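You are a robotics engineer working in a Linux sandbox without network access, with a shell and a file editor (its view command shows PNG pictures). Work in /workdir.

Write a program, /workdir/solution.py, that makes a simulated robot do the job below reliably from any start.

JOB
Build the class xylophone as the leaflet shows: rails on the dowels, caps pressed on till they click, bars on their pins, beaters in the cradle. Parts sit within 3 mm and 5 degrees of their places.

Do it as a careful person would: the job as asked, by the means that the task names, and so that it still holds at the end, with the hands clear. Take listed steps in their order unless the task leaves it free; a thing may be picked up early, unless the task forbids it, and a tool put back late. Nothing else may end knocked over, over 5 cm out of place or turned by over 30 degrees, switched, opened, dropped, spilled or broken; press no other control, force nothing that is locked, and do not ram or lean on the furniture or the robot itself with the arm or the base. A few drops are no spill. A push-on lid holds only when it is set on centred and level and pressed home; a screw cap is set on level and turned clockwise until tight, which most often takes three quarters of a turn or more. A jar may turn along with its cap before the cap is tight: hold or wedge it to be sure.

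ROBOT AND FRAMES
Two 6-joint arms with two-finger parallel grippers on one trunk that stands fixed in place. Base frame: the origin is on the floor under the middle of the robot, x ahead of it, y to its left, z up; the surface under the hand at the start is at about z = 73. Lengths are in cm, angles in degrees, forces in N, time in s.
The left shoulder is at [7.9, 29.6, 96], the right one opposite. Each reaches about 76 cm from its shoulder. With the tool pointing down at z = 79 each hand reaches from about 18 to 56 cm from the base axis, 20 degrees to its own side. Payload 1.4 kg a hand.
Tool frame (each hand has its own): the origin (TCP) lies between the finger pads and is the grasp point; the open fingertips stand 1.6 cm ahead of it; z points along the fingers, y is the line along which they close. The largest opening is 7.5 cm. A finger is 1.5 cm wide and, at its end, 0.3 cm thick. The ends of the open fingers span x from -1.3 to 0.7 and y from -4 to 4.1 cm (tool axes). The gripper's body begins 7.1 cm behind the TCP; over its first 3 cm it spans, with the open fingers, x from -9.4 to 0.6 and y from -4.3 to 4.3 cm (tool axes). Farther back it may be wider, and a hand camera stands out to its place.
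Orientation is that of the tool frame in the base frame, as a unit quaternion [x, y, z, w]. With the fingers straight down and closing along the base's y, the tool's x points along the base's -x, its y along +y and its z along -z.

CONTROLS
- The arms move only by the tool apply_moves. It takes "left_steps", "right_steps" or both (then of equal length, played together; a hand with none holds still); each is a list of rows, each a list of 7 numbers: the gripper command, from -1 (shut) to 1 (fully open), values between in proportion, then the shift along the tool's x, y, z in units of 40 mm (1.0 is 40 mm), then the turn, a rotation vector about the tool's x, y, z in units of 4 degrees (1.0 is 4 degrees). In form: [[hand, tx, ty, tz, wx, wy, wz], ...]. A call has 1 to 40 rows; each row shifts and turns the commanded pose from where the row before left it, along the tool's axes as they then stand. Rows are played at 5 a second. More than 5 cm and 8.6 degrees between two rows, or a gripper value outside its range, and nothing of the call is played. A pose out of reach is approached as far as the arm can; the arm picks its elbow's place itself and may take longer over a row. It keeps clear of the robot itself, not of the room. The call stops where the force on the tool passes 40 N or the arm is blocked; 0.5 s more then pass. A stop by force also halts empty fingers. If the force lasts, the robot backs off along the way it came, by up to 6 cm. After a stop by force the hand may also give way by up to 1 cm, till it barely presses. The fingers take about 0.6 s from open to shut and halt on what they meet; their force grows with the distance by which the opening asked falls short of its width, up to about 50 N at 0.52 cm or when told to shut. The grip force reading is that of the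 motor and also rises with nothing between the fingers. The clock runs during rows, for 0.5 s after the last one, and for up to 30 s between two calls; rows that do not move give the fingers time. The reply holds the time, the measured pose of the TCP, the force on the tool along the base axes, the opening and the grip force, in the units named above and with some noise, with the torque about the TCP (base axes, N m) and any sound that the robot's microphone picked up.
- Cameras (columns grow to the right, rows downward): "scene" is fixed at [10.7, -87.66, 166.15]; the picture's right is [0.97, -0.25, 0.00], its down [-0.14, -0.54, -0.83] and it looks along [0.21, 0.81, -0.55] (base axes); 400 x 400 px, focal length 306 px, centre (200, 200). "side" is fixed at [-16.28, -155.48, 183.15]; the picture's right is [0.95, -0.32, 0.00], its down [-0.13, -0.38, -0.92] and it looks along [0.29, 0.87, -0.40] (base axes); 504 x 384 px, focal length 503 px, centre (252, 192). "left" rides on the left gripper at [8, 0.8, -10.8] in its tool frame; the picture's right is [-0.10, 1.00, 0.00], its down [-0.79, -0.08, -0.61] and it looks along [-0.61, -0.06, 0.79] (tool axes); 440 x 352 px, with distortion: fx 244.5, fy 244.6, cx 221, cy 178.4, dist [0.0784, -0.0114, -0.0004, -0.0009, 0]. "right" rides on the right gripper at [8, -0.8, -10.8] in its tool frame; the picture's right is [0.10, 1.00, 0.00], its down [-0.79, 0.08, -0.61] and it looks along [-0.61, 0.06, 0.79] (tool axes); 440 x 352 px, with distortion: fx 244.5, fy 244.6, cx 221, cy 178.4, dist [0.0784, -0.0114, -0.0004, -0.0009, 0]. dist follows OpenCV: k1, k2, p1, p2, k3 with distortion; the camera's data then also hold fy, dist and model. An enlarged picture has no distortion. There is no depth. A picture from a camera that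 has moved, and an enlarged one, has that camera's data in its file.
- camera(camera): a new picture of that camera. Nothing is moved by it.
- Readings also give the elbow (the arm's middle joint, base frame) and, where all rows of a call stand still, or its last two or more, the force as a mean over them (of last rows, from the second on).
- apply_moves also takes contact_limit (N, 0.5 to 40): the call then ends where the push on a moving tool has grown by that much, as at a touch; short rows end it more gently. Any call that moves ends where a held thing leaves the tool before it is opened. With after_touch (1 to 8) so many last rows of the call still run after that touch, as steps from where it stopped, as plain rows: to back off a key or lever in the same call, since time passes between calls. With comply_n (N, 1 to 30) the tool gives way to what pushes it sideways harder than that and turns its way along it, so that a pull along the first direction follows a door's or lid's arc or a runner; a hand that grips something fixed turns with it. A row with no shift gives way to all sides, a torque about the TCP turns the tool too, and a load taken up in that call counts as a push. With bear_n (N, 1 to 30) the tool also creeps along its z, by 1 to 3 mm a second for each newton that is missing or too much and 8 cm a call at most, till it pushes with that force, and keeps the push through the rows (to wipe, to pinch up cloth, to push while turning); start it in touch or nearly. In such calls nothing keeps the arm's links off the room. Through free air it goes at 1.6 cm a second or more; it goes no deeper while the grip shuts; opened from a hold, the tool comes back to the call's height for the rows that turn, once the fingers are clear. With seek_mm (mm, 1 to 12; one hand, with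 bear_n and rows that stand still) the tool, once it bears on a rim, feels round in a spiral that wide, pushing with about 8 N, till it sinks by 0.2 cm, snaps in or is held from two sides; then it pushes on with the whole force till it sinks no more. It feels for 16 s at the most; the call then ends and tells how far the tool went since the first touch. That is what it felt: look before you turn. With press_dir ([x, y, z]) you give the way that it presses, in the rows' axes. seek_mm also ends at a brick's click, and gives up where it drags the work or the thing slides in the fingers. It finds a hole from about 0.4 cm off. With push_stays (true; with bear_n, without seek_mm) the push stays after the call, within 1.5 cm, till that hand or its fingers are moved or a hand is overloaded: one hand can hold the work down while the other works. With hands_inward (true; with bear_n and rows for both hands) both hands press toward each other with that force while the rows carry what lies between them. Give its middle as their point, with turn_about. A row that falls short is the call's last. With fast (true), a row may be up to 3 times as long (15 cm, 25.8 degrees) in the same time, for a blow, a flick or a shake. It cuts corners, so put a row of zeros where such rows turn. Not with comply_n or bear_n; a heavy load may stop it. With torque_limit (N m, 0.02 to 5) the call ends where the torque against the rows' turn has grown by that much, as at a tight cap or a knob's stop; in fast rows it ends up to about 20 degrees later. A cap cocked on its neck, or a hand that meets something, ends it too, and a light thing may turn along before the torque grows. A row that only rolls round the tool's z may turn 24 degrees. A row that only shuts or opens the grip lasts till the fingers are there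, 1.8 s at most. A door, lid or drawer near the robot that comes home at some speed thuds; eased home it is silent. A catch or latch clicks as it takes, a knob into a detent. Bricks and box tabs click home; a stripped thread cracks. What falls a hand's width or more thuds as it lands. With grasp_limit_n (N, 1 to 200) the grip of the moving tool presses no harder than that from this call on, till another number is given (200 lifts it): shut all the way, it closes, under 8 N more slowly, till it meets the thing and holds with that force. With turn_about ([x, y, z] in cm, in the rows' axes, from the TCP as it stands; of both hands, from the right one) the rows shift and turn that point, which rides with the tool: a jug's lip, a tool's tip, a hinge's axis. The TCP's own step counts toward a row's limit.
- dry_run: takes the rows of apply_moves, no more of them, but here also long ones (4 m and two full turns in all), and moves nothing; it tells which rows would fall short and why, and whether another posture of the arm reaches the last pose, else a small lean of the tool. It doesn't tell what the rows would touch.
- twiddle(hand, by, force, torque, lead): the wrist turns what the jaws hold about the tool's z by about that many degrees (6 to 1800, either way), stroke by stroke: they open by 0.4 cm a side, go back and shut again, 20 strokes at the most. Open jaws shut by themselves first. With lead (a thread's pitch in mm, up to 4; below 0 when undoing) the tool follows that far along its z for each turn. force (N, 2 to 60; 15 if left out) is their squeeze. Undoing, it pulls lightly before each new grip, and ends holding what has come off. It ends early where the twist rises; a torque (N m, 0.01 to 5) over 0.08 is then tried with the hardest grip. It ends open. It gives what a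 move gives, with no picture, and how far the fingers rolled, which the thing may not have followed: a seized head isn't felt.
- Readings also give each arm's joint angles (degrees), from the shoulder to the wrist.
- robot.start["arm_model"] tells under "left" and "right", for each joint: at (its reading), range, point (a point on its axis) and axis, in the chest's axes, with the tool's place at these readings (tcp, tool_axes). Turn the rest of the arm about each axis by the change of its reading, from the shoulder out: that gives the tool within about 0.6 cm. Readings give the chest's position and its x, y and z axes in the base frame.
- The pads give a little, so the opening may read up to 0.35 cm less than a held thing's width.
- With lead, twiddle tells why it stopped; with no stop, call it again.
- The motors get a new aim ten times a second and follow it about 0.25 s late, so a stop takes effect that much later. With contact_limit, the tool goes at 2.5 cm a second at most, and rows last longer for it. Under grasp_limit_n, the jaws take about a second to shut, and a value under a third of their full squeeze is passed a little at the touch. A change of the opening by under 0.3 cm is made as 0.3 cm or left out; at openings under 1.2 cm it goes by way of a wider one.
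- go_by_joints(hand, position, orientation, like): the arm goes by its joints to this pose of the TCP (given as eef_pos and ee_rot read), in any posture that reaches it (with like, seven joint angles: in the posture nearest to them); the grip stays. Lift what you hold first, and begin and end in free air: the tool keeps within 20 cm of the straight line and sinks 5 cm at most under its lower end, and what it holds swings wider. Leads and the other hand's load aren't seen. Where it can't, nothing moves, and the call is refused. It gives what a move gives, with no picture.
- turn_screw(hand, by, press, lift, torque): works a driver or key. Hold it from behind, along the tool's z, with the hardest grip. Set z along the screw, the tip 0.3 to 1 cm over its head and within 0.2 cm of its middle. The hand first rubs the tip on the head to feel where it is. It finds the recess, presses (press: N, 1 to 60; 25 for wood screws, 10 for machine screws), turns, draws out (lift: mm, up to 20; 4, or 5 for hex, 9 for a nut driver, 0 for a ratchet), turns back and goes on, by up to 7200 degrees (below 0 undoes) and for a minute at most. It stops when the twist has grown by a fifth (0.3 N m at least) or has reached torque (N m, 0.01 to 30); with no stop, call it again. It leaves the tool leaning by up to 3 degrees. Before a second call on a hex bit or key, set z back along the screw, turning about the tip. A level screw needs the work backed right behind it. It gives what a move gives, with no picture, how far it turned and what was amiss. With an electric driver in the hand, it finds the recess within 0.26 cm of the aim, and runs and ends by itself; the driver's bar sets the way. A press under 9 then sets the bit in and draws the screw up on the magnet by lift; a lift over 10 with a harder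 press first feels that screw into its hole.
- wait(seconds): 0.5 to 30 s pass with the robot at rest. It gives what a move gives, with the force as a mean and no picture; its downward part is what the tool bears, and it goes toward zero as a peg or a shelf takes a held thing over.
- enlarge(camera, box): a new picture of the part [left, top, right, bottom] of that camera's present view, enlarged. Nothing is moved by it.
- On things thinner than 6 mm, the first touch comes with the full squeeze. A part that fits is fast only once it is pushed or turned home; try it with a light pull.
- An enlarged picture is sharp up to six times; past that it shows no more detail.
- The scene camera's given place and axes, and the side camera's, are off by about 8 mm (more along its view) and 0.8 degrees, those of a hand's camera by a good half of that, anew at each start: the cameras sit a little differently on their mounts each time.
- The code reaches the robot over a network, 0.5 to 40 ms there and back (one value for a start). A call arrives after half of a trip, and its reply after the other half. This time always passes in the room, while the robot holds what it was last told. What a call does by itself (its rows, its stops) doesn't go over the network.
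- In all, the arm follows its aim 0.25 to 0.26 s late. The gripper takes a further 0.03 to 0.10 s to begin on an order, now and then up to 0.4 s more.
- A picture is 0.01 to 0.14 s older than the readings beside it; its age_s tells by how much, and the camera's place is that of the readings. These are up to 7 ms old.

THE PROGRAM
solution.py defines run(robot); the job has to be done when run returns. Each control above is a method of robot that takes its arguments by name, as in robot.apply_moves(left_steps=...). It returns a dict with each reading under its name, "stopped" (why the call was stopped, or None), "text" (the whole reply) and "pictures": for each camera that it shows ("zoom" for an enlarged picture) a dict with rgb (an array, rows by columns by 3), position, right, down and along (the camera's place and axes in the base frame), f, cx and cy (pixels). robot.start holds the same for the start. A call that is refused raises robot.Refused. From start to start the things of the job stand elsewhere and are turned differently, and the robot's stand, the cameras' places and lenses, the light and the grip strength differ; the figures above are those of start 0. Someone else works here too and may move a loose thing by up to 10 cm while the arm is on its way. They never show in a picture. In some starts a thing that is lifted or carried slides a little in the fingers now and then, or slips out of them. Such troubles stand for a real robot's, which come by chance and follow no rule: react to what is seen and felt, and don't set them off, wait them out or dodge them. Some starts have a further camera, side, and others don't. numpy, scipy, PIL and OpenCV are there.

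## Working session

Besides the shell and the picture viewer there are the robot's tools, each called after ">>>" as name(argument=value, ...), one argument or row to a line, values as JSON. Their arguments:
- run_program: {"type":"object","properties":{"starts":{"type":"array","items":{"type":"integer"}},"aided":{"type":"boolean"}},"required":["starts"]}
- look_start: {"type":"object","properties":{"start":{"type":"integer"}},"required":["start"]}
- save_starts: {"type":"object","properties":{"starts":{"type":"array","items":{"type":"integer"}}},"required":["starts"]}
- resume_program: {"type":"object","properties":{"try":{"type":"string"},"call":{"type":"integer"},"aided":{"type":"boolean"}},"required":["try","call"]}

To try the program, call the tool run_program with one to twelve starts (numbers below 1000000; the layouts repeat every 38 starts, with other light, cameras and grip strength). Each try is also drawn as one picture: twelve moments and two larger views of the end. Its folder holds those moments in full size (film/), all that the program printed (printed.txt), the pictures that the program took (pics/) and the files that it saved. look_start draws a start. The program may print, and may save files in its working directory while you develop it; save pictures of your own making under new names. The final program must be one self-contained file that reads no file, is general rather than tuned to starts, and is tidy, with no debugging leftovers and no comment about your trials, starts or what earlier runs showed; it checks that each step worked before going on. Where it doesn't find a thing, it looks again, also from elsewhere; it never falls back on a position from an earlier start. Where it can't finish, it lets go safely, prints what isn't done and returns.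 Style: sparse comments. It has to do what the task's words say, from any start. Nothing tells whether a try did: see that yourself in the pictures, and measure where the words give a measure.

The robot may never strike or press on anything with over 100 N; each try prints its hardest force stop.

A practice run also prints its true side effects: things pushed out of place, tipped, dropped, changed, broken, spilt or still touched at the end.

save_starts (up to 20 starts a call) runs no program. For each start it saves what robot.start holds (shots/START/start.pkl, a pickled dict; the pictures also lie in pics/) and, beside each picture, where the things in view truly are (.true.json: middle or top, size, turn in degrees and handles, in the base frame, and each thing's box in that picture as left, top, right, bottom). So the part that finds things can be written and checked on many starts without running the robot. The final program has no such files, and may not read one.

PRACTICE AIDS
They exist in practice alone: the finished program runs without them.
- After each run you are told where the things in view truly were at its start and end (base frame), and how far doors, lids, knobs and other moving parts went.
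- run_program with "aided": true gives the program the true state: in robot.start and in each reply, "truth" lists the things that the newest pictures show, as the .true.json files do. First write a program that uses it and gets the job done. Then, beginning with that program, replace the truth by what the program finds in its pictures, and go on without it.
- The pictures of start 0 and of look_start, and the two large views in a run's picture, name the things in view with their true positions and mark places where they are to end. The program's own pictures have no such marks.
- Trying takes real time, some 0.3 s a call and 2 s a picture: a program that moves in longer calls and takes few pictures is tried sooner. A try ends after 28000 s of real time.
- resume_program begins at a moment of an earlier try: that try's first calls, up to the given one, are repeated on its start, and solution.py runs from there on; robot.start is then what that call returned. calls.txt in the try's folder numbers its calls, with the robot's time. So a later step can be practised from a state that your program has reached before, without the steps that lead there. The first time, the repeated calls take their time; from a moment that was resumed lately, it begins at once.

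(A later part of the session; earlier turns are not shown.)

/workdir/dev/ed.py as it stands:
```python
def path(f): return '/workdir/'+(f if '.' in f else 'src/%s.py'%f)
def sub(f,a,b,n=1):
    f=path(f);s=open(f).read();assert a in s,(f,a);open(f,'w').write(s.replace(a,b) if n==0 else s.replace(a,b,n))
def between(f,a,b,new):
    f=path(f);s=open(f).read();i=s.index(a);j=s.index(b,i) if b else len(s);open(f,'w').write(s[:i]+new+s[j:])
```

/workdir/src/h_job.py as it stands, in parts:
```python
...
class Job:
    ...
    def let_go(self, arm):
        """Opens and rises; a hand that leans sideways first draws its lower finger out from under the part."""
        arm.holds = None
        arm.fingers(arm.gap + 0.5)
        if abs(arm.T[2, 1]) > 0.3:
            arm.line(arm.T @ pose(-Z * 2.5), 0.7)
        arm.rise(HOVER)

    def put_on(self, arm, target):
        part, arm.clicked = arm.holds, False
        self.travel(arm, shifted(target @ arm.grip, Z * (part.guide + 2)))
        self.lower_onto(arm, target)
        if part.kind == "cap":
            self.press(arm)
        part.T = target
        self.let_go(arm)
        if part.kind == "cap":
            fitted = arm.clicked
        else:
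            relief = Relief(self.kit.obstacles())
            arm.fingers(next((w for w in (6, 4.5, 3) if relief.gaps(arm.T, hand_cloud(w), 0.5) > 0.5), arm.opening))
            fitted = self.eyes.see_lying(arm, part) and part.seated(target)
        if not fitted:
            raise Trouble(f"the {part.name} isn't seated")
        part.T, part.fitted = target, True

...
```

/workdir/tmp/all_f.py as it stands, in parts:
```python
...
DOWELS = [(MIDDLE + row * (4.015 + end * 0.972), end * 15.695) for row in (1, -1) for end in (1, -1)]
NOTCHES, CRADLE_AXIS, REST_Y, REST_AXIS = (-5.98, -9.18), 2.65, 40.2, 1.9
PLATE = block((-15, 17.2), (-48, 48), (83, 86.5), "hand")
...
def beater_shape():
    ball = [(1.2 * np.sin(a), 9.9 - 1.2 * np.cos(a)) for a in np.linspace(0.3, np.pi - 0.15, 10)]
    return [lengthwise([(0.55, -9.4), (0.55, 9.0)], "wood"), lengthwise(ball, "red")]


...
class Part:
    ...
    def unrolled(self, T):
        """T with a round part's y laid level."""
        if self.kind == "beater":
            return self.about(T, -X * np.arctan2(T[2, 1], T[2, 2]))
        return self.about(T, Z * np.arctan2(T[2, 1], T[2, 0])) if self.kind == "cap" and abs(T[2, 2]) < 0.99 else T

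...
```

```bash
cd /workdir/dev && cat > e.py <<'E'
from ed import *
sub('b_model','9.9 - 1.2 * np.cos(a)','BEATER_HEAD - 1.2 * np.cos(a)')
sub('b_model','[(0.55, -9.4), (0.55, 9.0)]','[(0.55, -9.25), (0.55, 9.15)]')
sub('b_model','NOTCHES, CRADLE_AXIS, REST_Y, REST_AXIS = (-5.98, -9.18), 2.65, 40.2, 1.9','NOTCHES, CRADLE_AXIS, REST_Y, REST_AXIS, BEATER_HEAD = (-5.98, -9.18), 2.65, 40.2, 1.9, 10.05')
sub('e_kit','X * 9.9','X * BEATER_HEAD')
sub('h_job','''        part.T = target
        self.let_go(arm)
        if part.kind == "cap":
            fitted''','''        part.T = target = part.unrolled(target)
        self.let_go(arm)
        if part.kind == "cap":
            fitted''')
E
python3 e.py; cd ..; grep -n "9\.9\|9\.4" src/*.py dev/mock.py | head; cat src/d_arm.py
```

```text
src/b_model.py:138:    solids = [block((-9.4, 1.0), (-7, 7), (-12, -5.4), "hand")]
src/e_kit.py:198:    body = itertools.product(np.linspace(-9.4, 1, 8), np.linspace(-5, 5, 7), (-7, -11, -16))
src/f_plan.py:7:OUTERMOST = np.array([(-9.4, 5, -7, 1), (-9.4, -5, -7, 1), (9.7, 3, -9.1, 1), (9.7, -3, -9.1, 1)])


# ---------------------------------------------------------------- an arm

class Trouble(Exception):
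    """A step didn't go as planned."""


class Calibration:
    """What separates an arm's readings from its true pose, learnt from its pictures by a Kalman filter."""

    OFFSET, SAG, BASE, HAND, LOCAL, PLAY = slice(0, 6), slice(6, 10), slice(10, 16), slice(16, 22), slice(22, 28), 28
    BACKLASH, CENTRE, ROUGHNESS = 0.18 * DEG, pose((40, 0, 78)), spread(0.05, 0.12)

    def __init__(self, side):
        self.side, self.x = side, np.zeros(29)
        self.x[self.SAG] = np.array([0.03, 0.08, 0.33, 0.2]) * DEG
        self.P = block_diag(spread(2.5 * DEG, 2.5), np.diag(np.array([0.1, 0.15, 0.3, 0.3]) * DEG) ** 2,
                            spread((3, 3, 0.8), (1, 1, 3)), spread(0.12, 0.5), self.ROUGHNESS, self.BACKLASH ** 2)

    def base(self, x):
        return nudged(self.CENTRE, x[self.BASE]) @ inv(self.CENTRE)

    def tool(self, q, x=None):
        x = self.x if x is None else x
        link = q + x[self.OFFSET]
        link[1:5] += x[self.SAG] * gravity(link)
        link[0] += x[self.PLAY]
        return nudged(self.base(x) @ fk(self.side, link) @ nudged(np.eye(4), x[self.HAND]), x[self.LOCAL])

    def joints(self, T):
        """The readings at which the tool is truly at T (or a stack of poses), the swing's play left out."""
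        x, T = self.x, T.copy()
        T[..., :3, 3] -= x[self.LOCAL][:3]
        T[..., :3, :3] = rot(-x[self.LOCAL][3:]) @ T[..., :3, :3]
        link = ik(self.side, inv(self.base(x)) @ T @ inv(nudged(np.eye(4), x[self.HAND])))
        link[..., 1:5] -= x[self.SAG] * gravity(link)
        return link - x[self.OFFSET]

    def slope(self, q):
        T = self.tool(q)
        return np.array([diff(self.tool(q, self.x + d), T) for d in 1e-4 * np.eye(29)]).T / 1e-4

    def doubt(self, q):
        H = self.slope(q)
        return H @ self.P @ H.T

    def follow(self, before, after):
        """A move takes up the swing's play, and leaves behind what was learnt about that one spot."""
        step, keep, fresh = after - before, np.ones(29), np.zeros((29, 29))
        way = np.linalg.norm(step)
        keep[self.LOCAL] = near = np.exp(-way / 0.3)
        fresh[self.LOCAL, self.LOCAL] = (1 - near ** 2) * self.ROUGHNESS
        keep[self.PLAY] = loose = np.exp(-way / 0.05 - abs(step[0]) / self.BACKLASH)
        fresh[self.PLAY, self.PLAY] = (1 - loose ** 2) * (0.5 * self.BACKLASH) ** 2
        self.x[self.LOCAL] *= near
        self.x[self.PLAY] = np.clip(self.x[self.PLAY] - step[0], -self.BACKLASH, self.BACKLASH)
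        self.P = self.P * np.outer(keep, keep) + fresh

    def surprise(self, q, T, info):
        d = diff(T, self.tool(q))
        return d @ np.linalg.solve(np.eye(6) + info @ (self.doubt(q) + spread(0.08, 0.2)), info @ d)

    def learn(self, q, T, info):
        """Takes in that the tool was seen at T; a surprise is mostly put down to this one spot."""
        info = np.linalg.solve(np.eye(6) + info @ spread(0.02, 0.05), info)
        if self.surprise(q, T, info) > 20:
            d = diff(T, self.tool(q))
            self.P[self.LOCAL, self.LOCAL] += np.outer(d, d) + spread(0.1, 0.25)
        start = self.x.copy()
        for _ in range(2):
            H = self.slope(q)
            gain = self.P @ H.T @ np.linalg.solve(np.eye(6) + info @ H @ self.P @ H.T, info)
            self.x = start + gain @ (diff(T, self.tool(q)) + H @ (self.x - start))
        self.P = self.P - gain @ H @ self.P
        self.P = (self.P + self.P.T) / 2


class Arm:
    """Moves one tool to true poses, against the sag, friction and play of its joints."""

    STIFFNESS = np.array([8000, 8000, 8000, 2000, 2000, 2000])
    JERK = np.array([0.1, 0.25, 0.2, 0.25, 0.1, 0.1]) * DEG
    LAGS = np.array([[-0.3, -0.62, -0.7, -0.35, -0.3, -0.3], [0.3, 0.7, 0.35, 0.5, 0.3, 0.3]]) * DEG
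    SUBSETS = np.array(list(itertools.product((0, 1), repeat=6)))

    def __init__(self, robot, hand):
        self.robot, self.hand, self.side = robot, hand, 1 if hand == "left" else -1
        self.cal, self.q, self.clicked = Calibration(self.side), None, False
        self.holds, self.grip, self.width = None, None, 0
        self.note(robot.start)
        self.aim, self.opening, self.sense = self.q.copy(), self.gap, np.ones(6)
        self.lags = self.LAGS.copy()
        self.lens = robot.start["pictures"][hand]
        self.mount = self.eye = inv(fk(self.side, self.q)) @ Picture(self.lens).read
        self.anchor()

    @property
    def T(self):
        return self.cal.tool(self.q)

    def track(self, q, read):
        """Refines joint angles by the tool's pose; both are read coarsely rounded."""
        weight = 1 / np.array([0.008] * 3 + [0.04 * DEG] * 3)
        J = weight[:, None] * jacobian(self.side, q)
        q = q + np.linalg.solve(J.T @ J + np.eye(6) / (0.04 * DEG) ** 2, J.T @ (weight * diff(read, fk(self.side, q))))
        if self.q is not None:
            self.cal.follow(self.q, q)
        self.q = q

    def note(self, reply):
        own = {key.split("_", 1)[1]: value for key, value in reply.items() if key.startswith(self.hand + "_")}
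        self.angles = list(own["joint angles"])
        q = (np.delete(self.angles, 2) - (0, 0, 90, 0, 90, 0)) * np.where((0, 1, 1, 1, 0, 0), 1, -self.side) * DEG
        self.track(q, pose(own["eef_pos"], Rotation.from_quat(own["ee_rot"]).as_matrix()))
        self.gap, self.force = own["finger_gap"], np.array(own.get("mean force", own["ft_force"]))
        self.clicked |= any(sound in reply.get("heard", "") for sound in ("snap", "click"))

    def slack(self, T):
        return slack(self.side, self.cal.joints(T))

    def photo(self, point=None, zoom=1.0):
        """A picture from the hand's camera, enlarged about a point."""
        size = np.array(self.lens["rgb"].shape[1::-1], float)
        middle = half = size / 2
        if point is not None:
            half, seen = half / zoom, apply(inv(self.T @ self.eye), point)
            middle = self.lens["f"] * seen[:2] / max(seen[2], 1) + (self.lens["cx"], self.lens["cy"])
            middle = np.clip(middle, half, size - half)
        box = np.r_[middle - half, middle + half].tolist()
        pic = Picture(self.robot.enlarge(camera=self.hand, box=box)["pictures"]["zoom"])
        self.track(self.q, pic.read @ inv(self.mount))
        return pic

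    def play(self, aims, rest=0):
        """Sends joint aims as rows."""
        aims = list(aims) + [aims[-1]] * rest
        hand = float(np.clip(self.opening / 3.75 - 1, -1, 1))
        while aims:
            rows = []
            while aims and len(rows) < 40:
                D = inv(fk(self.side, self.aim)) @ fk(self.side, aims[0])
                parts = int(max(np.linalg.norm(D[:3, 3]) / 4.5, np.linalg.norm(rotvec(D)) / (8 * DEG))) + 1
                aim = aims.pop(0) if parts == 1 else self.aim + (aims[0] - self.aim) / parts
                D, self.aim = inv(fk(self.side, self.aim)) @ fk(self.side, aim), aim
                rows.append([hand, *(D[:3, 3] / 4).tolist(), *(rotvec(D) / DEG / 4).tolist()])
            reply = self.robot.apply_moves(**{self.hand + "_steps": rows})
            self.note(reply)
            short = [key for key in reply if "out of reach" in key]
            if reply["stopped"] or short:
                self.aim = self.q.copy()
                if "commanded pose is now the measured one" not in reply["text"]:
                    self.anchor()
                raise Trouble(reply["stopped"] or f"the {self.hand} hand fell short at {reply[short[0]]}")

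    def anchor(self):
        """Rows only add to the robot's command, so this sets it outright to the present aim."""
        T = fk(self.side, self.aim)
        try:
            self.note(self.robot.go_by_joints(hand=self.hand, position=T[:3, 3].tolist(), like=self.angles,
                                              orientation=Rotation.from_matrix(T[:3, :3]).as_quat().tolist()))
        except self.robot.Refused:
            pass

    def swing(self, goal):
        """Goes by the joints, high over everything."""
        self.aim = self.cal.joints(goal)
        self.anchor()
        self.settle()

    def settle(self):
        for _ in range(6):
            before = self.q
            self.note(self.robot.wait(seconds=0.5))
            if np.abs(self.q - before).max() < 0.1 * DEG:
                return

    def fingers(self, opening):
        if 0.03 < abs(opening - self.opening) < 0.35:
            self.fingers(opening + 0.7)
        self.opening = opening
        self.play([self.aim], 1)

    def lag(self, sense):
        return np.where(sense > 0, self.lags[1], self.lags[0])

    def run(self, path):
        """Follows true poses, one a row, with each joint's aim ahead by its friction."""
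        aims, last = [], self.q
        for q in self.cal.joints(np.array(path)):
            self.sense = np.where(np.abs(q - last) > 0.05 * DEG, np.sign(q - last), self.sense)
            last = q
            aims.append(q + self.lag(self.sense) + np.eye(6)[0] * self.sense[0] * self.cal.BACKLASH)
        self.play(aims, 1)

    def line(self, goal, pace=1.5):
        self.run(straight(self.T, goal, pace) or [goal])

    def ascent(self, T, height, pace=1.5):
        """Poses from T up to that height: straight up as far as the arm reaches, and on from there by the shoulder."""
        path = [T] + straight(T, shifted(T, Z * max(height - T[2, 3], 0)), pace)
        q = self.cal.joints(np.array(path))
        good = 1 + np.cumprod(slack(self.side, q[1:]) > min(slack(self.side, q[0]), 1 * DEG)).sum()
        radius = np.hypot(T[0, 3] - 6, T[1, 3] - 30 * self.side)
        for k in range(good, len(path)):
            turn = (path[k][2, 3] - path[good - 1][2, 3]) / radius
            wrist = np.clip(Q_HIGH[3] - 2 * DEG - q[good - 1, 3], 0, turn)
            path[k] = self.cal.tool(q[good - 1] + (0, -turn, 0, wrist, 0, 0))
        return path

    def rise(self, by):
        self.run(self.ascent(self.T, self.T[2, 3] + max(by, 0.1), 0.7)[1:])

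    def step(self, goal, free=True):
        """One short move. Joints that would have to start by a hair jump instead, so others stand in for them."""
        weight = 1 / np.array([0.03, 0.03, 0.15, 0.35 * DEG, 0.35 * DEG, 0.15 * DEG])
        J, d = weight[:, None] * jacobian(self.side, self.q), weight * diff(goal, self.T)
        some = J * self.SUBSETS[:, None]
        moves = np.linalg.solve(some.transpose(0, 2, 1) @ some + np.eye(6) / (3 * DEG) ** 2, (d @ some)[..., None])[..., 0]
        smooth = moves * self.sense > 0.2 * DEG
        noise = np.where(smooth, 0.07 * DEG, self.JERK) * np.linalg.norm(J, axis=0) * self.SUBSETS
        idle = (moves @ J[2] - d[2] / 2) * d[2] < -0.1
        best = np.argmin(((moves @ J.T - d) ** 2 + noise ** 2).sum(1) + 1000 * idle)
        move, active, before = moves[best], self.SUBSETS[best] > 0, self.q
        self.sense = np.where(active, np.sign(move), self.sense)
        move[0] += active[0] * (self.sense[0] * self.cal.BACKLASH + self.cal.x[self.cal.PLAY])
        resting = self.lags.mean(0) + 0.3 * (self.lag(self.sense) - self.lags.mean(0))
        self.play([before + move + np.where(active, self.lag(self.sense), resting)])
        miss = before + move - self.q
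        if free:
            for j in np.flatnonzero(active):
                self.lags[int(self.sense[j] > 0), j] += 0.4 * np.clip(miss[j], -0.3 * DEG, 0.3 * DEG)
            self.lags = self.lags.clip(self.LAGS - 0.4 * DEG, self.LAGS + 0.4 * DEG)

    def lower(self, goal, pace=0.4, free=True, up=Z):
        """Goes down to goal in short steps, from the side of up; tells whether nothing was in the way."""
        stuck = 0
        for _ in range(25):
            height = self.T[2, 3] - goal[2, 3]
            ahead = height / max(round(height / pace), 1) + 0.2 * stuck * free
            self.step(shifted(goal, up / up[2] * (height - ahead)), free)
            left = self.T[2, 3] - goal[2, 3]
            stuck = stuck + 1 if height - left < 0.08 else 0
            if left < 0.15 or stuck > 1 + free:
                return left < 0.3
        return False

    def bear(self, force, spot=None):
        """Aims so far beyond where the tool is (or the spot) that the joints' springs give this force."""
        q = self.q if spot is None else self.cal.joints(spot) - np.eye(6)[0] * self.cal.x[self.cal.PLAY]
        torque = force @ jacobian(self.side, q)[:3]
        aim = q + self.lags.mean(0) + torque / self.STIFFNESS
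        self.play([self.aim + (aim - self.aim) * (i + 1) / 3 for i in range(3)], 2)
```

```bash
cd /workdir && awk 'length>120{print FILENAME":"FNR": "length}' src/*.py; cat src/a_kin.py src/f_plan.py
```

```text
src/b_model.py:120: 121
src/c_vision.py:105: 121
src/c_vision.py:235: 128
src/c_vision.py:242: 126
src/c_vision.py:254: 129
src/c_vision.py:281: 129
src/d_arm.py:219: 123
src/e_kit.py:28: 121
src/e_kit.py:57: 129
src/e_kit.py:100: 121
src/e_kit.py:108: 128
src/e_kit.py:149: 121
src/e_kit.py:176: 124
src/f_plan.py:22: 122
src/f_plan.py:45: 122
src/f_plan.py:91: 122
src/g_eyes.py:32: 122
src/g_eyes.py:37: 121
src/g_eyes.py:77: 126
src/g_eyes.py:115: 124
src/g_eyes.py:117: 132
src/g_eyes.py:123: 141
src/g_eyes.py:143: 147
src/g_eyes.py:154: 129
src/g_eyes.py:171: 127
src/h_job.py:22: 121
"""Builds the class xylophone: rails, caps, bars, beaters. Lengths in cm, angles in radians."""
import contextlib
import functools
import itertools
from collections import namedtuple

import cv2
import numpy as np
from scipy import ndimage
from scipy.linalg import block_diag
from scipy.spatial import ConvexHull, cKDTree
from scipy.spatial.transform import Rotation

DEG = np.pi / 180
X, Y, Z = np.eye(3)


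# ---------------------------------------------------------------- poses

def rot(v):
    return cv2.Rodrigues(np.asarray(v, float))[0]


def rotvec(R):
    return Rotation.from_matrix(R[:3, :3]).as_rotvec()


def pose(p=(0, 0, 0), R=None):
    T = np.eye(4)
    T[:3, 3] = p
    if R is not None:
        T[:3, :3] = R
    return T


def inv(T):
    return np.linalg.inv(T)


def apply(T, P):
    return np.asarray(P, float) @ T[:3, :3].T + T[:3, 3]


def flat(x, y, z, yaw=0.0):
    return pose((x, y, z), rot(Z * yaw))


def shifted(T, d):
    return pose(T[:3, 3] + d, T[:3, :3])


def nudged(T, d):
    """T shifted by d[:3] and turned about its own origin by d[3:], both in the outer axes."""
    return pose(T[:3, 3] + d[:3], rot(d[3:]) @ T[:3, :3])


def diff(A, B):
    """The d with nudged(B, d) == A."""
    return np.r_[A[:3, 3] - B[:3, 3], rotvec(A[:3, :3] @ B[:3, :3].T)]


def straight(A, B, pace=1.5):
    """Poses from A to B, without A."""
    d = diff(B, A)
    n = int(np.ceil(max(np.linalg.norm(d[:3]) / pace, np.linalg.norm(d[3:]) / (5 * DEG)) - 1e-6))
    return [nudged(A, d * (i + 1) / n) for i in range(n)]


def spread(shifts, degrees, T=np.eye(4)):
    """A covariance of shifts along and turns about the axes of T."""
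    root = block_diag(T[:3, :3], T[:3, :3]) * np.r_[np.ones(3) * shifts, np.ones(3) * degrees * DEG]
    return root @ root.T


def yaw_of(T):
    return np.arctan2(T[1, 0], T[0, 0])


def wrap(a, period=2 * np.pi):
    return (a + period / 2) % period - period / 2


def unit(v):
    return v / np.maximum(np.linalg.norm(v, axis=-1, keepdims=True), 1e-12)


def tool(p, yaw=0.0, pitch=0.0):
    """Fingers down, leaning ahead by pitch, the whole turned by yaw; they close level."""
    return pose(p, rot(Z * yaw) @ rot(-Y * pitch) @ np.diag([-1.0, 1, -1]))


# ---------------------------------------------------------------- arm kinematics

UPPER, FORE, BEND, WRIST = 26.4, np.hypot(24.5, 6), np.arctan2(6, 24.5), 7.4
TCP = np.array([4.4, 0, 16.63])
Q_LOW = np.array([-148, -88, -64, -88, -88, -118]) * DEG
Q_HIGH = np.array([148, 118, 69, 88, 88, 118]) * DEG
AXES = np.array([Z, Y, Y, Y, -Z, X])
LINKS = np.array([(2, 0, 0), (0, 0, UPPER), (24.5, 0, 6), (WRIST, 0, 0), (0, 0, 0), (TCP[2], 0, -TCP[0])])


def fk(side, q, axes=False):
    """Tool pose of the arm on this side (+1 left), or a stack of them; with axes also each joint's point and axis."""
    p, R, points, dirs = np.array([6.0, 30.0 * side, 96.0]), np.eye(3), [], []
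    for angle, axis, link in zip(np.moveaxis(q, -1, 0)[..., None, None], AXES, LINKS):
        points.append(p)
        dirs.append(R @ axis)
        along = np.outer(axis, axis)
        R = R @ (along + np.cos(angle) * (np.eye(3) - along) + np.sin(angle) * np.cross(np.eye(3), axis))
        p = p + R @ link
    T = np.zeros(q.shape[:-1] + (4, 4))
    T[..., :3, :3], T[..., :3, 3], T[..., 3, 3] = R @ np.array([Z, Y, -X]), p, 1
    return (T, np.array(points), np.array(dirs)) if axes else T


def jacobian(side, q):
    T, points, dirs = fk(side, q, True)
    return np.vstack([np.cross(dirs, T[:3, 3] - points).T, dirs.T])


def ik(side, T):
    """Joint angles for a tool pose, or a stack of them; beyond the arm's length the elbow comes out straight."""
    R = T[..., :3, :3]
    x, y, z = np.moveaxis(T[..., :3, 3] - R @ TCP - (6, 30 * side, 96), -1, 0)
    swing = np.arctan2(y, x)
    R, c, s = np.moveaxis(R, (-2, -1), (0, 1)), np.cos(swing), np.sin(swing)
    out, across, up = c * R[0] + s * R[1], c * R[1] - s * R[0], R[2]
    dip, turn = np.arctan2(-up[2], out[2]), -np.arcsin(np.clip(across[2], -1, 1))
    c, s = np.cos(dip), np.sin(dip)
    roll = np.arctan2(s * out[1] + c * up[1], np.sin(turn) * (c * out[1] - s * up[1]) + np.cos(turn) * across[1])
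    r, h = np.hypot(x, y) - 2 - WRIST * c, z + WRIST * s
    bend = np.arccos(np.clip((r * r + h * h - UPPER ** 2 - FORE ** 2) / (2 * UPPER * FORE), -1, 1))
    shoulder = np.arctan2(r, h) - np.arctan2(FORE * np.sin(bend), UPPER + FORE * np.cos(bend))
    elbow = bend - np.pi / 2 + BEND
    return np.stack([swing, shoulder, elbow, dip - shoulder - elbow, turn, roll], -1)


def gravity(q):
    """Roughly what the arm's weight does at joints 2 to 5."""
    upper, fore, dip = np.moveaxis(np.cumsum(q[..., 1:4], -1), -1, 0)
    wrist = (1.1 + 0.7 * np.cos(q[..., 4])) * np.cos(dip)
    elbow = wrist + 4.9 * np.cos(fore) + 1.2 * np.sin(fore)
    return np.stack([elbow + 8.4 * np.sin(upper), elbow, wrist, -0.7 * np.sin(dip) * np.sin(q[..., 4])], -1)


def slack(side, q):
    """How far (radians) the arm stays from its joints' ends and from the plate it stands on; below 0 out of reach."""
    points = np.array([(8, 0.8 * side, -10.8), (0.6, 2.2, 0.8), (0.6, -2.2, 0.8), (1, 6, -8.6), (1, -6, -8.6),
                       (-9, 4.7, -8), (-9, -4.7, -8)])
    front, top = np.array([(19.2, 87.2)] + [(17.9, 87)] * 2 + [(15.5, 91)] * 2 + [(18.7, 90.4)] * 2).T
    x, y, z = np.moveaxis(fk(side, q)[..., :3, :] @ np.c_[points, np.ones(7)].T, -2, 0)
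    room = np.minimum(np.maximum(x - front, z - top).min(-1), np.hypot(x[..., 0] - 6, y[..., 0] - 30 * side) - 10.7)
    return np.minimum(np.minimum(q - Q_LOW, Q_HIGH - q).min(-1), room / 7)


# ---------------------------------------------------------------- choosing arms, grips and ways

Move = namedtuple("Move", "cost arm grip target")
HOVER = 4.5
OUTERMOST = np.array([(-9.4, 5, -7, 1), (-9.4, -5, -7, 1), (9.7, 3, -9.1, 1), (9.7, -3, -9.1, 1)])


def effort(arm, T):
    """How awkward these tool poses are for the arm, with the lift above them; infinite out of reach."""
    q = arm.cal.joints(np.array([T, T + HOVER * np.outer((0, 0, 1, 0), (0, 0, 0, 1))]))
    least, stretch = slack(arm.side, q).min(0), np.clip(-q[..., 2].min(0) / (30 * DEG) - 1, 0, None)
    lean = np.arccos(np.clip(-T[..., 2, 2], -1, 1))
    height = (T[..., 2, :] @ OUTERMOST.T).min(-1) - TABLE
    cost = (lean / (33 * DEG)) ** 3 + 1.5 * np.clip(1 - least / (15 * DEG), 0, 1) ** 2 + 2 * stretch ** 2
    cost += 0.6 * np.abs(T[..., 2, 0] + 0.2) + 2 * (height < BOARD_THICKNESS + 0.6)
    return np.where((least > 1.5 * DEG) & (lean < 52 * DEG) & (height > 0.6), cost, np.inf)


def room(relief, poses, widths, spares=(-0.1, 0.1, 0.3, 0.5, 0.8, 1.1, 1.5)):
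    """For each tool pose on a part of that width, how far each finger can stand off it; -1 where the hand doesn't fit."""
    free, widths = np.zeros((len(poses), 2, len(spares)), bool), np.broadcast_to(np.round(widths, 2), len(poses))
    for width in set(widths):
        same, ends = widths == width, (FINGER_END + np.outer(np.add(spares, width / 2), Y)[:, None]) * MIRROR[:, None]
        free[same] = relief.gaps(poses[same], ends) > -0.1
        free[same] &= relief.gaps(poses[same], hand_cloud(width + 1, False), 0.5)[:, None, None] > relief.clearance
    return np.r_[-1, spares][np.cumprod(free, -1).sum(-1)]


def hidden(arm, T, point):
    """Whether the point is out of the camera's picture, or behind the hand or the robot's plate, at these poses."""
    back = inv(arm.cal.base(arm.cal.x))
    right, down, ahead = np.moveaxis(inv(T @ arm.eye)[..., :3, :] @ np.r_[point, 1], -1, 0)
    (x, _, z), point = np.moveaxis((back @ T @ arm.eye)[..., :3, 3], -1, 0), apply(back, point) - 1.3 * X
    front, _, top = PLATE.high - point
    behind = (x - point[0]) * top < front * np.maximum(z - point[2], top)
    return behind | (np.abs(right) > 0.8 * ahead) | (np.abs(down + 0.19 * ahead) > 0.41 * ahead)


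def takes(relief, arm, part, T, shunned=()):
    """The grips with which the arm can take the part at T; those that were tried before count for less."""
    grips = part.grips(T)
    grips.cost[:] += effort(arm, T @ grips.pose) + 1.5 * hidden(arm, T @ grips.pose, apply(T, part.mark))
    grips.cost[:] += sum(0.5 * np.exp(-((grips.pose - G) ** 2).sum((1, 2)) / 0.1) for other, G in shunned if other is arm)
    grips = grips.only(np.isfinite(grips.cost))
    free = room(relief, T @ grips.pose, grips.width)
    grips.cost[:] += 2 * np.clip(1 - free.min(1) / 1.1, 0, None) ** 2
    return grips._replace(spares=np.clip(free / 2, 0.1, part.spare)).only(free.min(1) > -1)


def best_move(relief, options, targets):
    """The easiest way to one of the targets with one of the arms' grips, or None."""
    moves = []
    for arm, grips in options:
        table = grips.cost + effort(arm, targets[:, None] @ grips.pose)
        t, g = np.unravel_index(np.argsort(table, None)[:min(np.isfinite(table).sum(), 600)], table.shape)
        fitting = room(relief, targets[t] @ grips.pose[g], grips.width[g], [0.1]).min(1) > 0
        for t, g in zip(t[fitting][:1], g[fitting]):
            moves.append(Move(table[t, g], arm, grips.only(g), targets[t]))
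    return min(moves, key=lambda move: move.cost, default=None)


def reach_costs(options, spots):
    """For each spot, the least effort of one of the arms' grips there, with that grip's own cost."""
    best = np.full(len(spots), np.inf)
    for arm, grips in options:
        grips = grips.only(np.argsort(grips.cost)[:min(np.isfinite(grips.cost).sum(), 160)])
        best = np.minimum(best, (grips.cost + effort(arm, spots[:, None] @ grips.pose)).min(1, initial=np.inf))
    return best


def plan(kit, arms, part, targets, shunned=()):
    """The next move toward one of the targets: there at once, or to a spot on the board where the part lies better.

    Where it will stay as it is set down, a further move has to lead on from there.
    """
    relief, best, goals = Relief(kit.obstacles(part), 0.3 * kit.leeway), None, targets
    options = [(arm, takes(relief, arm, part, part.T, shunned)) for arm in arms]
    if part.T[2, 2] > 0.5:
        best = best_move(relief, [(arm, grips.only(grips.square)) for arm, grips in options], targets)
    for level, rests in enumerate(part.rests):
        if level and part.upright(part.T) or best and (level > 1 or best.cost < 3.5):
            break
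        stays, spots, ranks = part.level(rests[0]), [], []
        for rest in rests:
            spots.append(kit.spots(part, rest))
            ranks.append(reach_costs(options, spots[-1]))
            if stays:
                grips = part.grips(rest)
                ends = [grips._replace(cost=grips.cost + effort(arm, goals[:, None] @ grips.pose).min(0)) for arm in arms]
                ranks[-1] += reach_costs(zip(arms, ends), spots[-1])
        spots = np.vstack(spots)
        ranks = np.hstack(ranks) + 0.01 * np.linalg.norm(spots[:, :3, 3] - part.T[:3, 3], axis=1)
        for k in np.argsort(ranks)[:min(np.isfinite(ranks).sum(), 25)]:
            if best and ranks[k] + 2 >= best.cost:
                break
            first, cost = best_move(relief, options, spots[k][None]), 2 if stays else 4
            if first and stays:
                second = best_move(relief, [(arm, takes(relief, arm, part, spots[k])) for arm in arms], goals)
                cost += second.cost if second else np.inf
            if first and first.cost + cost < (best.cost if best else np.inf):
                best = first._replace(cost=first.cost + cost)
        goals = np.vstack([goals, np.random.default_rng(0).permutation(spots)[:60]])
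    return best


def nearest_spot(kit, arm):
    """Where the arm can most easily set down what it holds: level if it can, else at its present tilt."""
    part, relief = arm.holds, Relief(kit.obstacles(arm.holds))
    for lift, rest in itertools.product((0, 0.5, 1.2), (part.rests[0][0], part.lying(arm.T @ inv(arm.grip)))):
        spots = pose(Z * lift) @ kit.spots(part, rest)
        costs = effort(arm, spots @ arm.grip) + 0.03 * np.linalg.norm(spots[:, :3, 3] - arm.T[:3, 3], axis=1)
        spots = spots[np.argsort(costs)[:np.isfinite(costs).sum()]]
        for spot in spots[room(relief, spots @ arm.grip, arm.gap, [0.5]).min(1) > 0]:
            return spot
    raise Trouble(f"there is no room to set the {part.name} down")


def view(arm, point, height):
    """A tool pose that high over the point from which the camera sees it past the fingers; None if out of reach."""
    bearing = np.arctan2(point[1] - 30 * arm.side, point[0] - 6)
    angles = np.array(list(itertools.product(np.arange(-75, 76, 15), np.arange(-35, 41, 5)))) * DEG
    poses = np.array([tool((0, 0, point[2] + height), yaw, pitch) for yaw, pitch in angles])
    cameras = poses @ arm.eye
    rays = cameras[:, :3, :3] @ (0, -0.25, 1)
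    poses[:, :2, 3] = (point - cameras[:, :3, 3] + rays * (cameras[:, 2, 3:] - point[2]) / rays[:, 2:])[:, :2]
    cost = np.abs(angles - (0.3 * bearing, 0)) @ (0.4, 1)
    cost += sum(hidden(arm, poses, point - X * back) for back in (0, 3, 6))
    cost[arm.slack(poses) < 5 * DEG] = np.inf
    return poses[cost.argmin()] if np.isfinite(cost).any() else None


def route(kit, arm, goal):
    """Tool poses from here to the goal: up, across as low as is safe, and down."""
    start, part = arm.T, arm.holds
    cloud, relief = hand_cloud(round(max(arm.gap, arm.opening), 1))[::2], Relief(kit.obstacles(part))
    if part:
        cloud = np.vstack([cloud, apply(inv(arm.grip), part.cloud)])
    least = min(arm.slack(start), arm.slack(goal), 1 * DEG) - 0.5 * DEG
    for height in np.arange(min(start[2, 3], goal[2, 3]), 104, 1.5):
        up, down = arm.ascent(start, height), arm.ascent(goal, height)[::-1]
        a, b = up[-1], down[0]
        qa, qb = arm.cal.joints(np.array([a, b]))
        length = np.linalg.norm(b[:3, 3] - a[:3, 3])
        rows = max(length / 3.5, np.abs(qb - qa).max() / (6.5 * DEG)) / (0.5 if part else 0.7)
        shares = 0.5 - 0.5 * np.cos(np.linspace(0, np.pi, int(rows) + 2))
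        arc = np.array([arm.cal.tool(q) for q in qa + np.outer(shares, qb - qa)])
        chord = a[:3, 3] + np.outer(shares, b[:3, 3] - a[:3, 3])
        for bulge in ((0, 0, 0), (1, 1, 0), (1, 1, 1)):
            across = arc.copy()
            across[:, :3, 3] = chord + bulge * (arc[:, :3, 3] - chord)
            path, lowest = up[1:] + list(across) + down[1:], (cloud @ across[:, 2, :3].T + across[:, 2, 3]).min()
            if lowest > kit.T[2, 3] + 2.6 and relief.gaps(across, cloud, 1.3).min() > 1.3:
                if arm.slack(np.array(path)).min() > least:
                    return path
    raise Trouble("no free way for the arm")
```

```bash
cd /workdir && cat src/c_vision.py
```

```text
# ---------------------------------------------------------------- matching shapes to pictures

def tone(rgb):
    """Brightness and two colour ratios as logarithms: their steps across an edge don't depend on the light."""
    r, g, b = np.moveaxis(np.log(np.asarray(rgb, np.float32) + 14), -1, 0)
    return np.stack([0.25 * (r + g) + 0.12 * b, r - g, 0.7 * (g - b)], -1)


class Picture:
    def __init__(self, data):
        self.rgb, self.f = data["rgb"], data["f"]
        self.centre = np.array([data["cx"], data["cy"]]) - 0.5
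        self.size = np.array(self.rgb.shape[1::-1])
        self.read = pose(data["position"], np.array([data["right"], data["down"], data["along"]]).T)
        self.tones = tone(self.rgb)

    def project(self, P):
        """Pixels of points given in the camera's axes."""
        return self.f * P[..., :2] / np.maximum(P[..., 2:], 1e-3) + self.centre

    def rays(self, uv):
        xy = (uv - self.centre) / self.f
        return unit(np.concatenate([xy, np.ones_like(xy[..., :1])], -1))

    def inside(self, uv, margin=0):
        return ((uv >= margin) & (uv <= self.size - 1 - margin)).all(-1)


def sample(image, uv):
    uv = uv.astype(np.float32)
    return cv2.remap(image, uv[..., 0], uv[..., 1], cv2.INTER_LINEAR, borderMode=cv2.BORDER_REPLICATE)


def cast(scene, rays):
    """Where rays from the origin first meet the scene, a list of (solids, pose): distances and the solids' numbers."""
    depth, which, k = np.full(len(rays), np.inf), np.full(len(rays), -1), 0
    for solids, T in scene:
        origin, d = inv(T)[:3, 3], rays @ T[:3, :3]
        for s in solids:
            c = s.middle - origin
            near = np.flatnonzero((d @ c) ** 2 > c @ c - s.radius ** 2)
            if len(near):
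                slope, height = d[near] @ s.planes[:, :3].T, s.planes[:, :3] @ origin + s.planes[:, 3]
                t = -height / np.where(np.abs(slope) < 1e-9, 1e-9, slope)
                enter = np.where(slope < -1e-9, t, -np.inf).max(1)
                hit = (enter > 0) & (enter < np.where(slope < -1e-9, np.inf, t).min(1)) & (enter < depth[near])
                depth[near[hit]], which[near[hit]] = enter[hit], k
            k += 1
    return depth, which


def outline(pic, group, others, spacing):
    """Visible edge points of the group (poses in the camera's axes), with normals and the tone step expected there.

    The step is zero on faint edges, which only the shading shows.
    """
    rows = []
    for solids, T in group:
        E = np.vstack([s.edges for s in solids]) @ T[:3, :3].T
        rows.append(E + np.outer([1, 0, 0, 0], T[:3, 3]))
    E = np.vstack(rows)
    facing = np.einsum("nij,nj->ni", E[:, 2:], unit(E[:, 0]))
    sharp = (E[:, 2] * E[:, 3]).sum(1) < 0.5
    crease = sharp & (facing < -0.15).all(1)
    uv = pic.project(E[:, 0])
    keep = (facing < 0).any(1) & (sharp | (facing >= 0).any(1))
    keep &= (E[:, 0, 2] > 2) & pic.inside(uv, 4)
    E, uv, crease = E[keep], uv[keep], crease[keep]
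    along = pic.project(E[:, 0] + E[:, 1]) - uv
    length = np.linalg.norm(along, axis=1)
    keep = np.diff(np.floor(np.cumsum(np.minimum(length, spacing)) / spacing), prepend=0) > 0
    P, uv, crease, normal = E[keep, 0], uv[keep], crease[keep], unit(along[keep]) @ [[0, 1], [-1, 0]]
    scene = group + others
    solids = [s for body, _ in scene for s in body]
    depth, which = (a.reshape(2, -1) for a in cast(scene, pic.rays(np.vstack([uv + 0.4 * normal, uv - 0.4 * normal]))))
    depth = np.minimum(depth, 1e3)
    tones = tone([s.rgb for s in solids] + [COLOURS["table"]])
    hand = np.array([s.colour == "hand" for s in solids] + [False])
    step = tones[which[0]] - tones[which[1]]
    clear = np.linalg.norm(step, axis=1) > 0.3
    keep = (np.abs(depth.min(0) - np.linalg.norm(P, axis=1)) < 0.1 + 3 * P[:, 2] / pic.f) & ~hand[which].any(0)
    keep &= (which < sum(len(body) for body, _ in group)).any(0)
    keep &= clear | (np.abs(depth[0] - depth[1]) > 0.6) | (crease & (which[0] == which[1]))
    return P[keep], normal[keep], (step * clear[:, None])[keep]


def edge_steps(image, uv, normal, reach, stride):
    """The image's change across each edge point, at offsets along its normal."""
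    offsets = np.arange(-reach - 1, reach + 2) * stride
    image = cv2.GaussianBlur(image.astype(np.float32), (0, 0), 0.8 * stride)
    line = uv[:, None] + normal[:, None] * offsets[:, None]
    side = normal[:, None] @ [[0, 1], [-1, 0]] * 1.2 * stride
    profile = (sample(image, line - side) + sample(image, line) + sample(image, line + side)) / 3
    return profile[:, 2:] - profile[:, :-2]


def edge_scores(pic, uv, normal, step, reach, stride):
    """How well the picture shows the expected step, at offsets along each normal."""
    seen = edge_steps(pic.tones, uv, normal, reach, stride)
    size, expected = np.linalg.norm(seen, axis=-1), np.linalg.norm(step, axis=1)[:, None]
    good = np.einsum("nkc,nc->nk", seen, unit(step))
    odd = np.sqrt(np.maximum(size ** 2 - good ** 2, 0))
    return np.where(expected > 0, np.maximum(good - 0.4 * odd, 0) / (0.2 + 0.35 * expected), 0.35 * np.tanh(size / 0.13))


def edge_places(pic, uv, normal, reach, stride):
    """For each offset, where the steepest change of colour next to it lies, to a fraction of a step."""
    size = np.linalg.norm(edge_steps(pic.rgb, uv, normal, reach + 2, stride), axis=-1)
    a, b, c = size[:, :-2], size[:, 1:-1], size[:, 2:]
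    exact = np.arange(-reach - 1, reach + 2) + np.clip(0.5 * (a - c) / np.minimum(a - 2 * b + c, -1e-6), -0.6, 0.6)
    best = np.argmax([b[:, :-2], b[:, 1:-1], b[:, 2:]], 0) + np.arange(2 * reach + 1)
    return np.take_along_axis(exact, best, 1)


def lever(pic, P, normal, R, pivot):
    """Pixels along the normals per shift and turn about the pivot; R and pivot as the camera sees them."""
    g = np.c_[normal, -(normal * P[:, :2]).sum(1) / P[:, 2]] * (pic.f / P[:, 2:])
    return np.c_[g @ R, np.cross(P - pivot, g) @ R]


def nearest_edges(scores, places, expected, width):
    """Offset and score of the best peak near the expected offset, all in steps."""
    inner, places = scores[:, 1:-1], places[:, 1:-1]
    peaks = np.minimum(inner, 0.8) * (inner >= scores[:, :-2]) * (inner > scores[:, 2:])
    best = np.arange(len(peaks)), (peaks / (1 + ((places - expected[:, None]) / width) ** 2)).argmax(1)
    return places[best], peaks[best]


class Match:
    """Moves a group of bodies rigidly about a pivot till its edges lie on those in the pictures.

    shift is the result, as for nudged; info is what the pictures alone tell about it;
    share is the part of the expected edge that was seen, and count the number of points on it.
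    """

    def __init__(self, pics, camera, group, others, pivot, cov, carried=()):
        self.pics, self.view, self.group, self.others = pics, inv(camera), group, others
        self.pivot, self.carried = pose(pivot), carried
        self.shift, self.info, self.share, self.count = np.zeros(6), np.zeros((6, 6)), 0.0, 0
        self.cov = cov
        if self.search():
            for reach, stride in ((8, 2), (7, 1), (5, 1)):
                self.refine(reach, stride)

    def moved(self, T):
        return nudged(self.pivot, self.shift) @ inv(self.pivot) @ T

    def edges(self, spacing):
        group = [(s, self.view @ self.moved(T)) for s, T in self.group]
        others = [(s, self.view @ T) for s, T in self.others]
        others += [(s, self.view @ self.moved(T)) for s, T in self.carried]
        pivot = apply(self.view, self.pivot[:3, 3] + self.shift[:3])
        for pic in self.pics:
            P, normal, step = outline(pic, group, others, spacing)
            if len(P):
                yield pic, P, normal, step, lever(pic, P, normal, self.view[:3, :3], pivot)

    def search(self):
        """Draws shifts from the prior, in narrowing rounds, and keeps the one that most edges agree with."""
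        tables, levers, reach = [], [], 30
        for pic, P, normal, step, J in self.edges(7):
            spread = np.sqrt(np.einsum("ni,ij,nj->n", J, self.cov, J))
            stride = np.clip(3 * np.percentile(spread, 80) / reach, 1, 6)
            tables.append(np.minimum(edge_scores(pic, pic.project(P), normal, step, reach, stride), 0.7))
            levers.append(J / stride)
        if sum(map(len, tables)) < 8:
            return False
        thin = slice(None, None, 1 + sum(map(len, tables)) // 400)
        table, J = np.vstack(tables)[thin], np.vstack(levers)[thin]
        rng, root, rows = np.random.default_rng(0), np.linalg.cholesky(self.cov), np.arange(len(table))
        A, draws = (J @ root).astype(np.float32), rng.normal(size=(3000, 6))
        for size, blur in ((0.35, 3.0), (0.18, 2.0), (0.09, 1.2), (0.04, 0.8), (0, 0.6)):
            soft = ndimage.gaussian_filter1d(ndimage.maximum_filter1d(table, 1 + 2 * int(blur), axis=1), blur, axis=1)
            soft[:, [0, -1]] = 0.05
            at = np.clip(np.rint(draws.astype(np.float32) @ A.T).astype(int) + reach, 0, 2 * reach)
            best = draws[np.argsort(0.002 * (draws ** 2).sum(1) - soft[rows, at].mean(1))[:20]]
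            draws = np.vstack([best, np.repeat(best, 50, 0) + size * rng.normal(size=(1000, 6))])
        self.shift = root @ best[0]
        return True

    def refine(self, reach, stride):
        found = list(self.edges(4))
        if not found:
            self.info, self.share, self.count = np.zeros((6, 6)), 0.0, 0
            return
        scores = np.vstack([edge_scores(pic, pic.project(P), n, step, reach, stride) for pic, P, n, step, _ in found])
        places = np.vstack([edge_places(pic, pic.project(P), n, reach, stride) for pic, P, n, *_ in found])
        J = np.vstack([f[4] for f in found]) / stride
        blur = np.concatenate([np.hypot(0.6 * stride, 0.012 * pic.f / P[:, 2]) for pic, P, *_ in found]) / stride
        prior, d = np.linalg.inv(self.cov), np.zeros(6)
        for width in (4, 3, 2, 1.5, 1.5, 1.2):
            at, score = nearest_edges(scores, places, J @ d, width * blur[:, None] + 1)
            miss = (at - J @ d) / blur
            weight = np.clip(score / 0.4 - 0.25, 0, 1) / (1 + (miss / width) ** 2) ** 2 / blur ** 2 / 4
            self.info = J.T @ (weight[:, None] * J)
            d = np.linalg.solve(self.info + prior, J.T @ (weight * at) - prior @ self.shift)
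        self.shift = np.r_[self.shift[:3] + d[:3], rotvec(rot(d[3:]) @ rot(self.shift[3:]))]
        seen = (score > 0.15) & (np.abs(miss) < 2)
        worth = np.where(np.concatenate([f[3].any(1) for f in found]), 1, 0.3)
        self.share, self.count = seen @ worth / worth.sum(), seen @ worth


def render(pic, camera, scene):
    """For each pixel, coarsely, the name of the colour that the scene shows there and that surface's height."""
    v, u = np.mgrid[1.5:pic.size[1]:4, 1.5:pic.size[0]:4]
    rays = pic.rays(np.c_[u.ravel(), v.ravel()])
    depth, which = cast([(solids, inv(camera) @ T) for solids, T in scene], rays)
    names = np.array([s.colour for solids, _ in scene for s in solids] + [""])[which]
    heights = apply(camera, rays * np.minimum(depth, 1e3)[:, None])[:, 2]
    rows, columns = np.minimum(np.indices(pic.size[::-1]) // 4, np.reshape(u.shape, (2, 1, 1)) - 1)
    return [a.reshape(u.shape)[rows, columns] for a in (names, heights)]


def likeness(pic, expected, colour):
    """How much each pixel has of a colour, once the cast that shows on the expected wood or table is taken off."""
    ground = "wood" if (expected == "wood").mean() > 0.04 else "table"
    gain = COLOURS[ground] / np.maximum(np.median(pic.rgb[expected == ground], 0), 20) if ground in expected else 1
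    rgb = cv2.GaussianBlur(pic.rgb * gain, (0, 0), 0.6).astype(np.float32)
    if colour == "black":
        light = np.maximum(rgb[..., 0] - 0.3 * rgb[..., 2], 0.6 * rgb[..., 1:].max(-1)) + 14
        return 1 - light / cv2.GaussianBlur(light, (0, 0), pic.f / 25)
    hue, saturation, value = np.moveaxis(cv2.cvtColor(rgb / 255, cv2.COLOR_RGB2HSV), -1, 0)
    low, high, dullest, darkest = HUES[colour]
    return np.float32(((hue - low) % 360 < high - low) & (saturation > dullest) & (value > darkest))


def blobs(rgb, radii):
    """Where the picture is darker within the radius (given for each pixel) than nearly all around."""
    light = np.log(np.maximum(rgb[..., 0], 0.8 * rgb[..., 1:].max(-1)) + 14.0) - 0.4 * np.log(rgb[..., 2] + 14.0)
    found = np.zeros(light.shape, bool)
    for radius in 4 * 1.3 ** np.arange(9):
        soft = cv2.GaussianBlur(light, (0, 0), 0.3 * radius)
        ring = [ndimage.shift(soft, 1.7 * radius * rot(Z * a * DEG)[0, :2], order=0, mode="nearest") for a in range(0, 360, 30)]
        disc = cv2.dilate(soft, cv2.getStructuringElement(cv2.MORPH_ELLIPSE, (2 * int(0.45 * radius) + 1,) * 2))
        found |= (np.sort(ring, 0)[:4].mean(0) - disc > 0.22) & (np.abs(np.log(radii / radius)) < 0.2)
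    return found


class Contour:
    """Tells for many poses of a part at once how well its outline, and the rims of its holes, lie on edges of the picture."""

    def __init__(self, pic, camera, part, scene):
        expected, self.heights = render(pic, camera, scene)
        self.pic, self.camera, self.hand = pic, camera, expected == "hand"
        self.image, self.slopes = np.dstack([likeness(pic, expected, part.colour), pic.tones]), {}
        solids = [s for s in part.shape if s.colour != "brass"]
        owners = np.repeat(np.arange(len(solids)), [len(s.edges) for s in solids])
        thin = np.random.default_rng(0).permutation(len(owners))[:300 if part.rolls is None else 500]
        self.edges, self.mark = np.vstack([s.edges for s in solids])[thin], part.mark
        self.wooden = np.array([s.colour == "wood" for s in solids])[owners[thin]]
        self.holes = np.array([s.high[2] - s.low[2] < 0.1 for s in solids])[owners[thin]]
        self.faces = np.array([np.sign(s.middle[2] - part.mark[2]) * (s.high[2] - s.low[2] < 0.5) for s in solids])[owners[thin]]
        self.weights = np.where((np.abs(unit(self.edges[:, 1])[:, 0]) > 0.99) & (part.kind != "cap"), 0.4, 1)

    def slope(self, blur):
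        if blur not in self.slopes:
            soft = cv2.GaussianBlur(self.image, (0, 0), blur) * 2.5 * blur
            self.slopes[blur] = np.stack(np.gradient(soft, axis=(1, 0)), -1)
        return self.slopes[blur]

    def scores(self, poses, blur):
        seen = inv(self.camera) @ poses
        eyes, (points, tangents, *faces) = inv(seen)[:, :3, 3], np.moveaxis(self.edges, 1, 0)
        first, second = (eyes @ face.T > (points * face).sum(1) for face in faces)
        n, k = np.nonzero((first != second) & ((eyes[:, 2:] - points[:, 2]) * self.faces >= 0))
        P, along, out = np.einsum("kij,kej->eki", seen[n, :3, :3], np.stack([points, tangents, sum(faces)], 1)[k])
        P = P + seen[n, :3, 3]
        normal = np.cross(P, along)
        normal = normal[:, :2] * np.sign((normal * out).sum(1, keepdims=True))
        uv = self.pic.project(P)
        columns, rows = np.clip(np.rint(uv).astype(int), 0, self.pic.size - 1).T
        step = np.einsum("kcj,kj->kc", self.slope(blur)[rows, columns], unit(normal))
        faint = 0.35 * (np.tanh(np.linalg.norm(step[:, 1:], axis=1) / 0.13) - np.tanh(step[:, 1] / 0.1))
        value = np.where(self.wooden[k], faint, np.tanh(-step[:, 0] / 0.4))
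        value = np.where(self.holes[k], np.tanh(step[:, 1] / 0.2) - 0.3, value)
        covered = self.hand[rows, columns] | (self.heights[rows, columns] > apply(self.camera, P)[:, 2] + 0.8)
        value = np.where(covered | ~self.pic.inside(uv, 2), 0.35 * ~self.holes[k], value)
        length = np.linalg.norm(normal, axis=1) * self.weights[k]
        return np.bincount(n, value * length, len(poses)) / np.maximum(np.bincount(n, length * ~self.holes[k], len(poses)), 1e-6)
```

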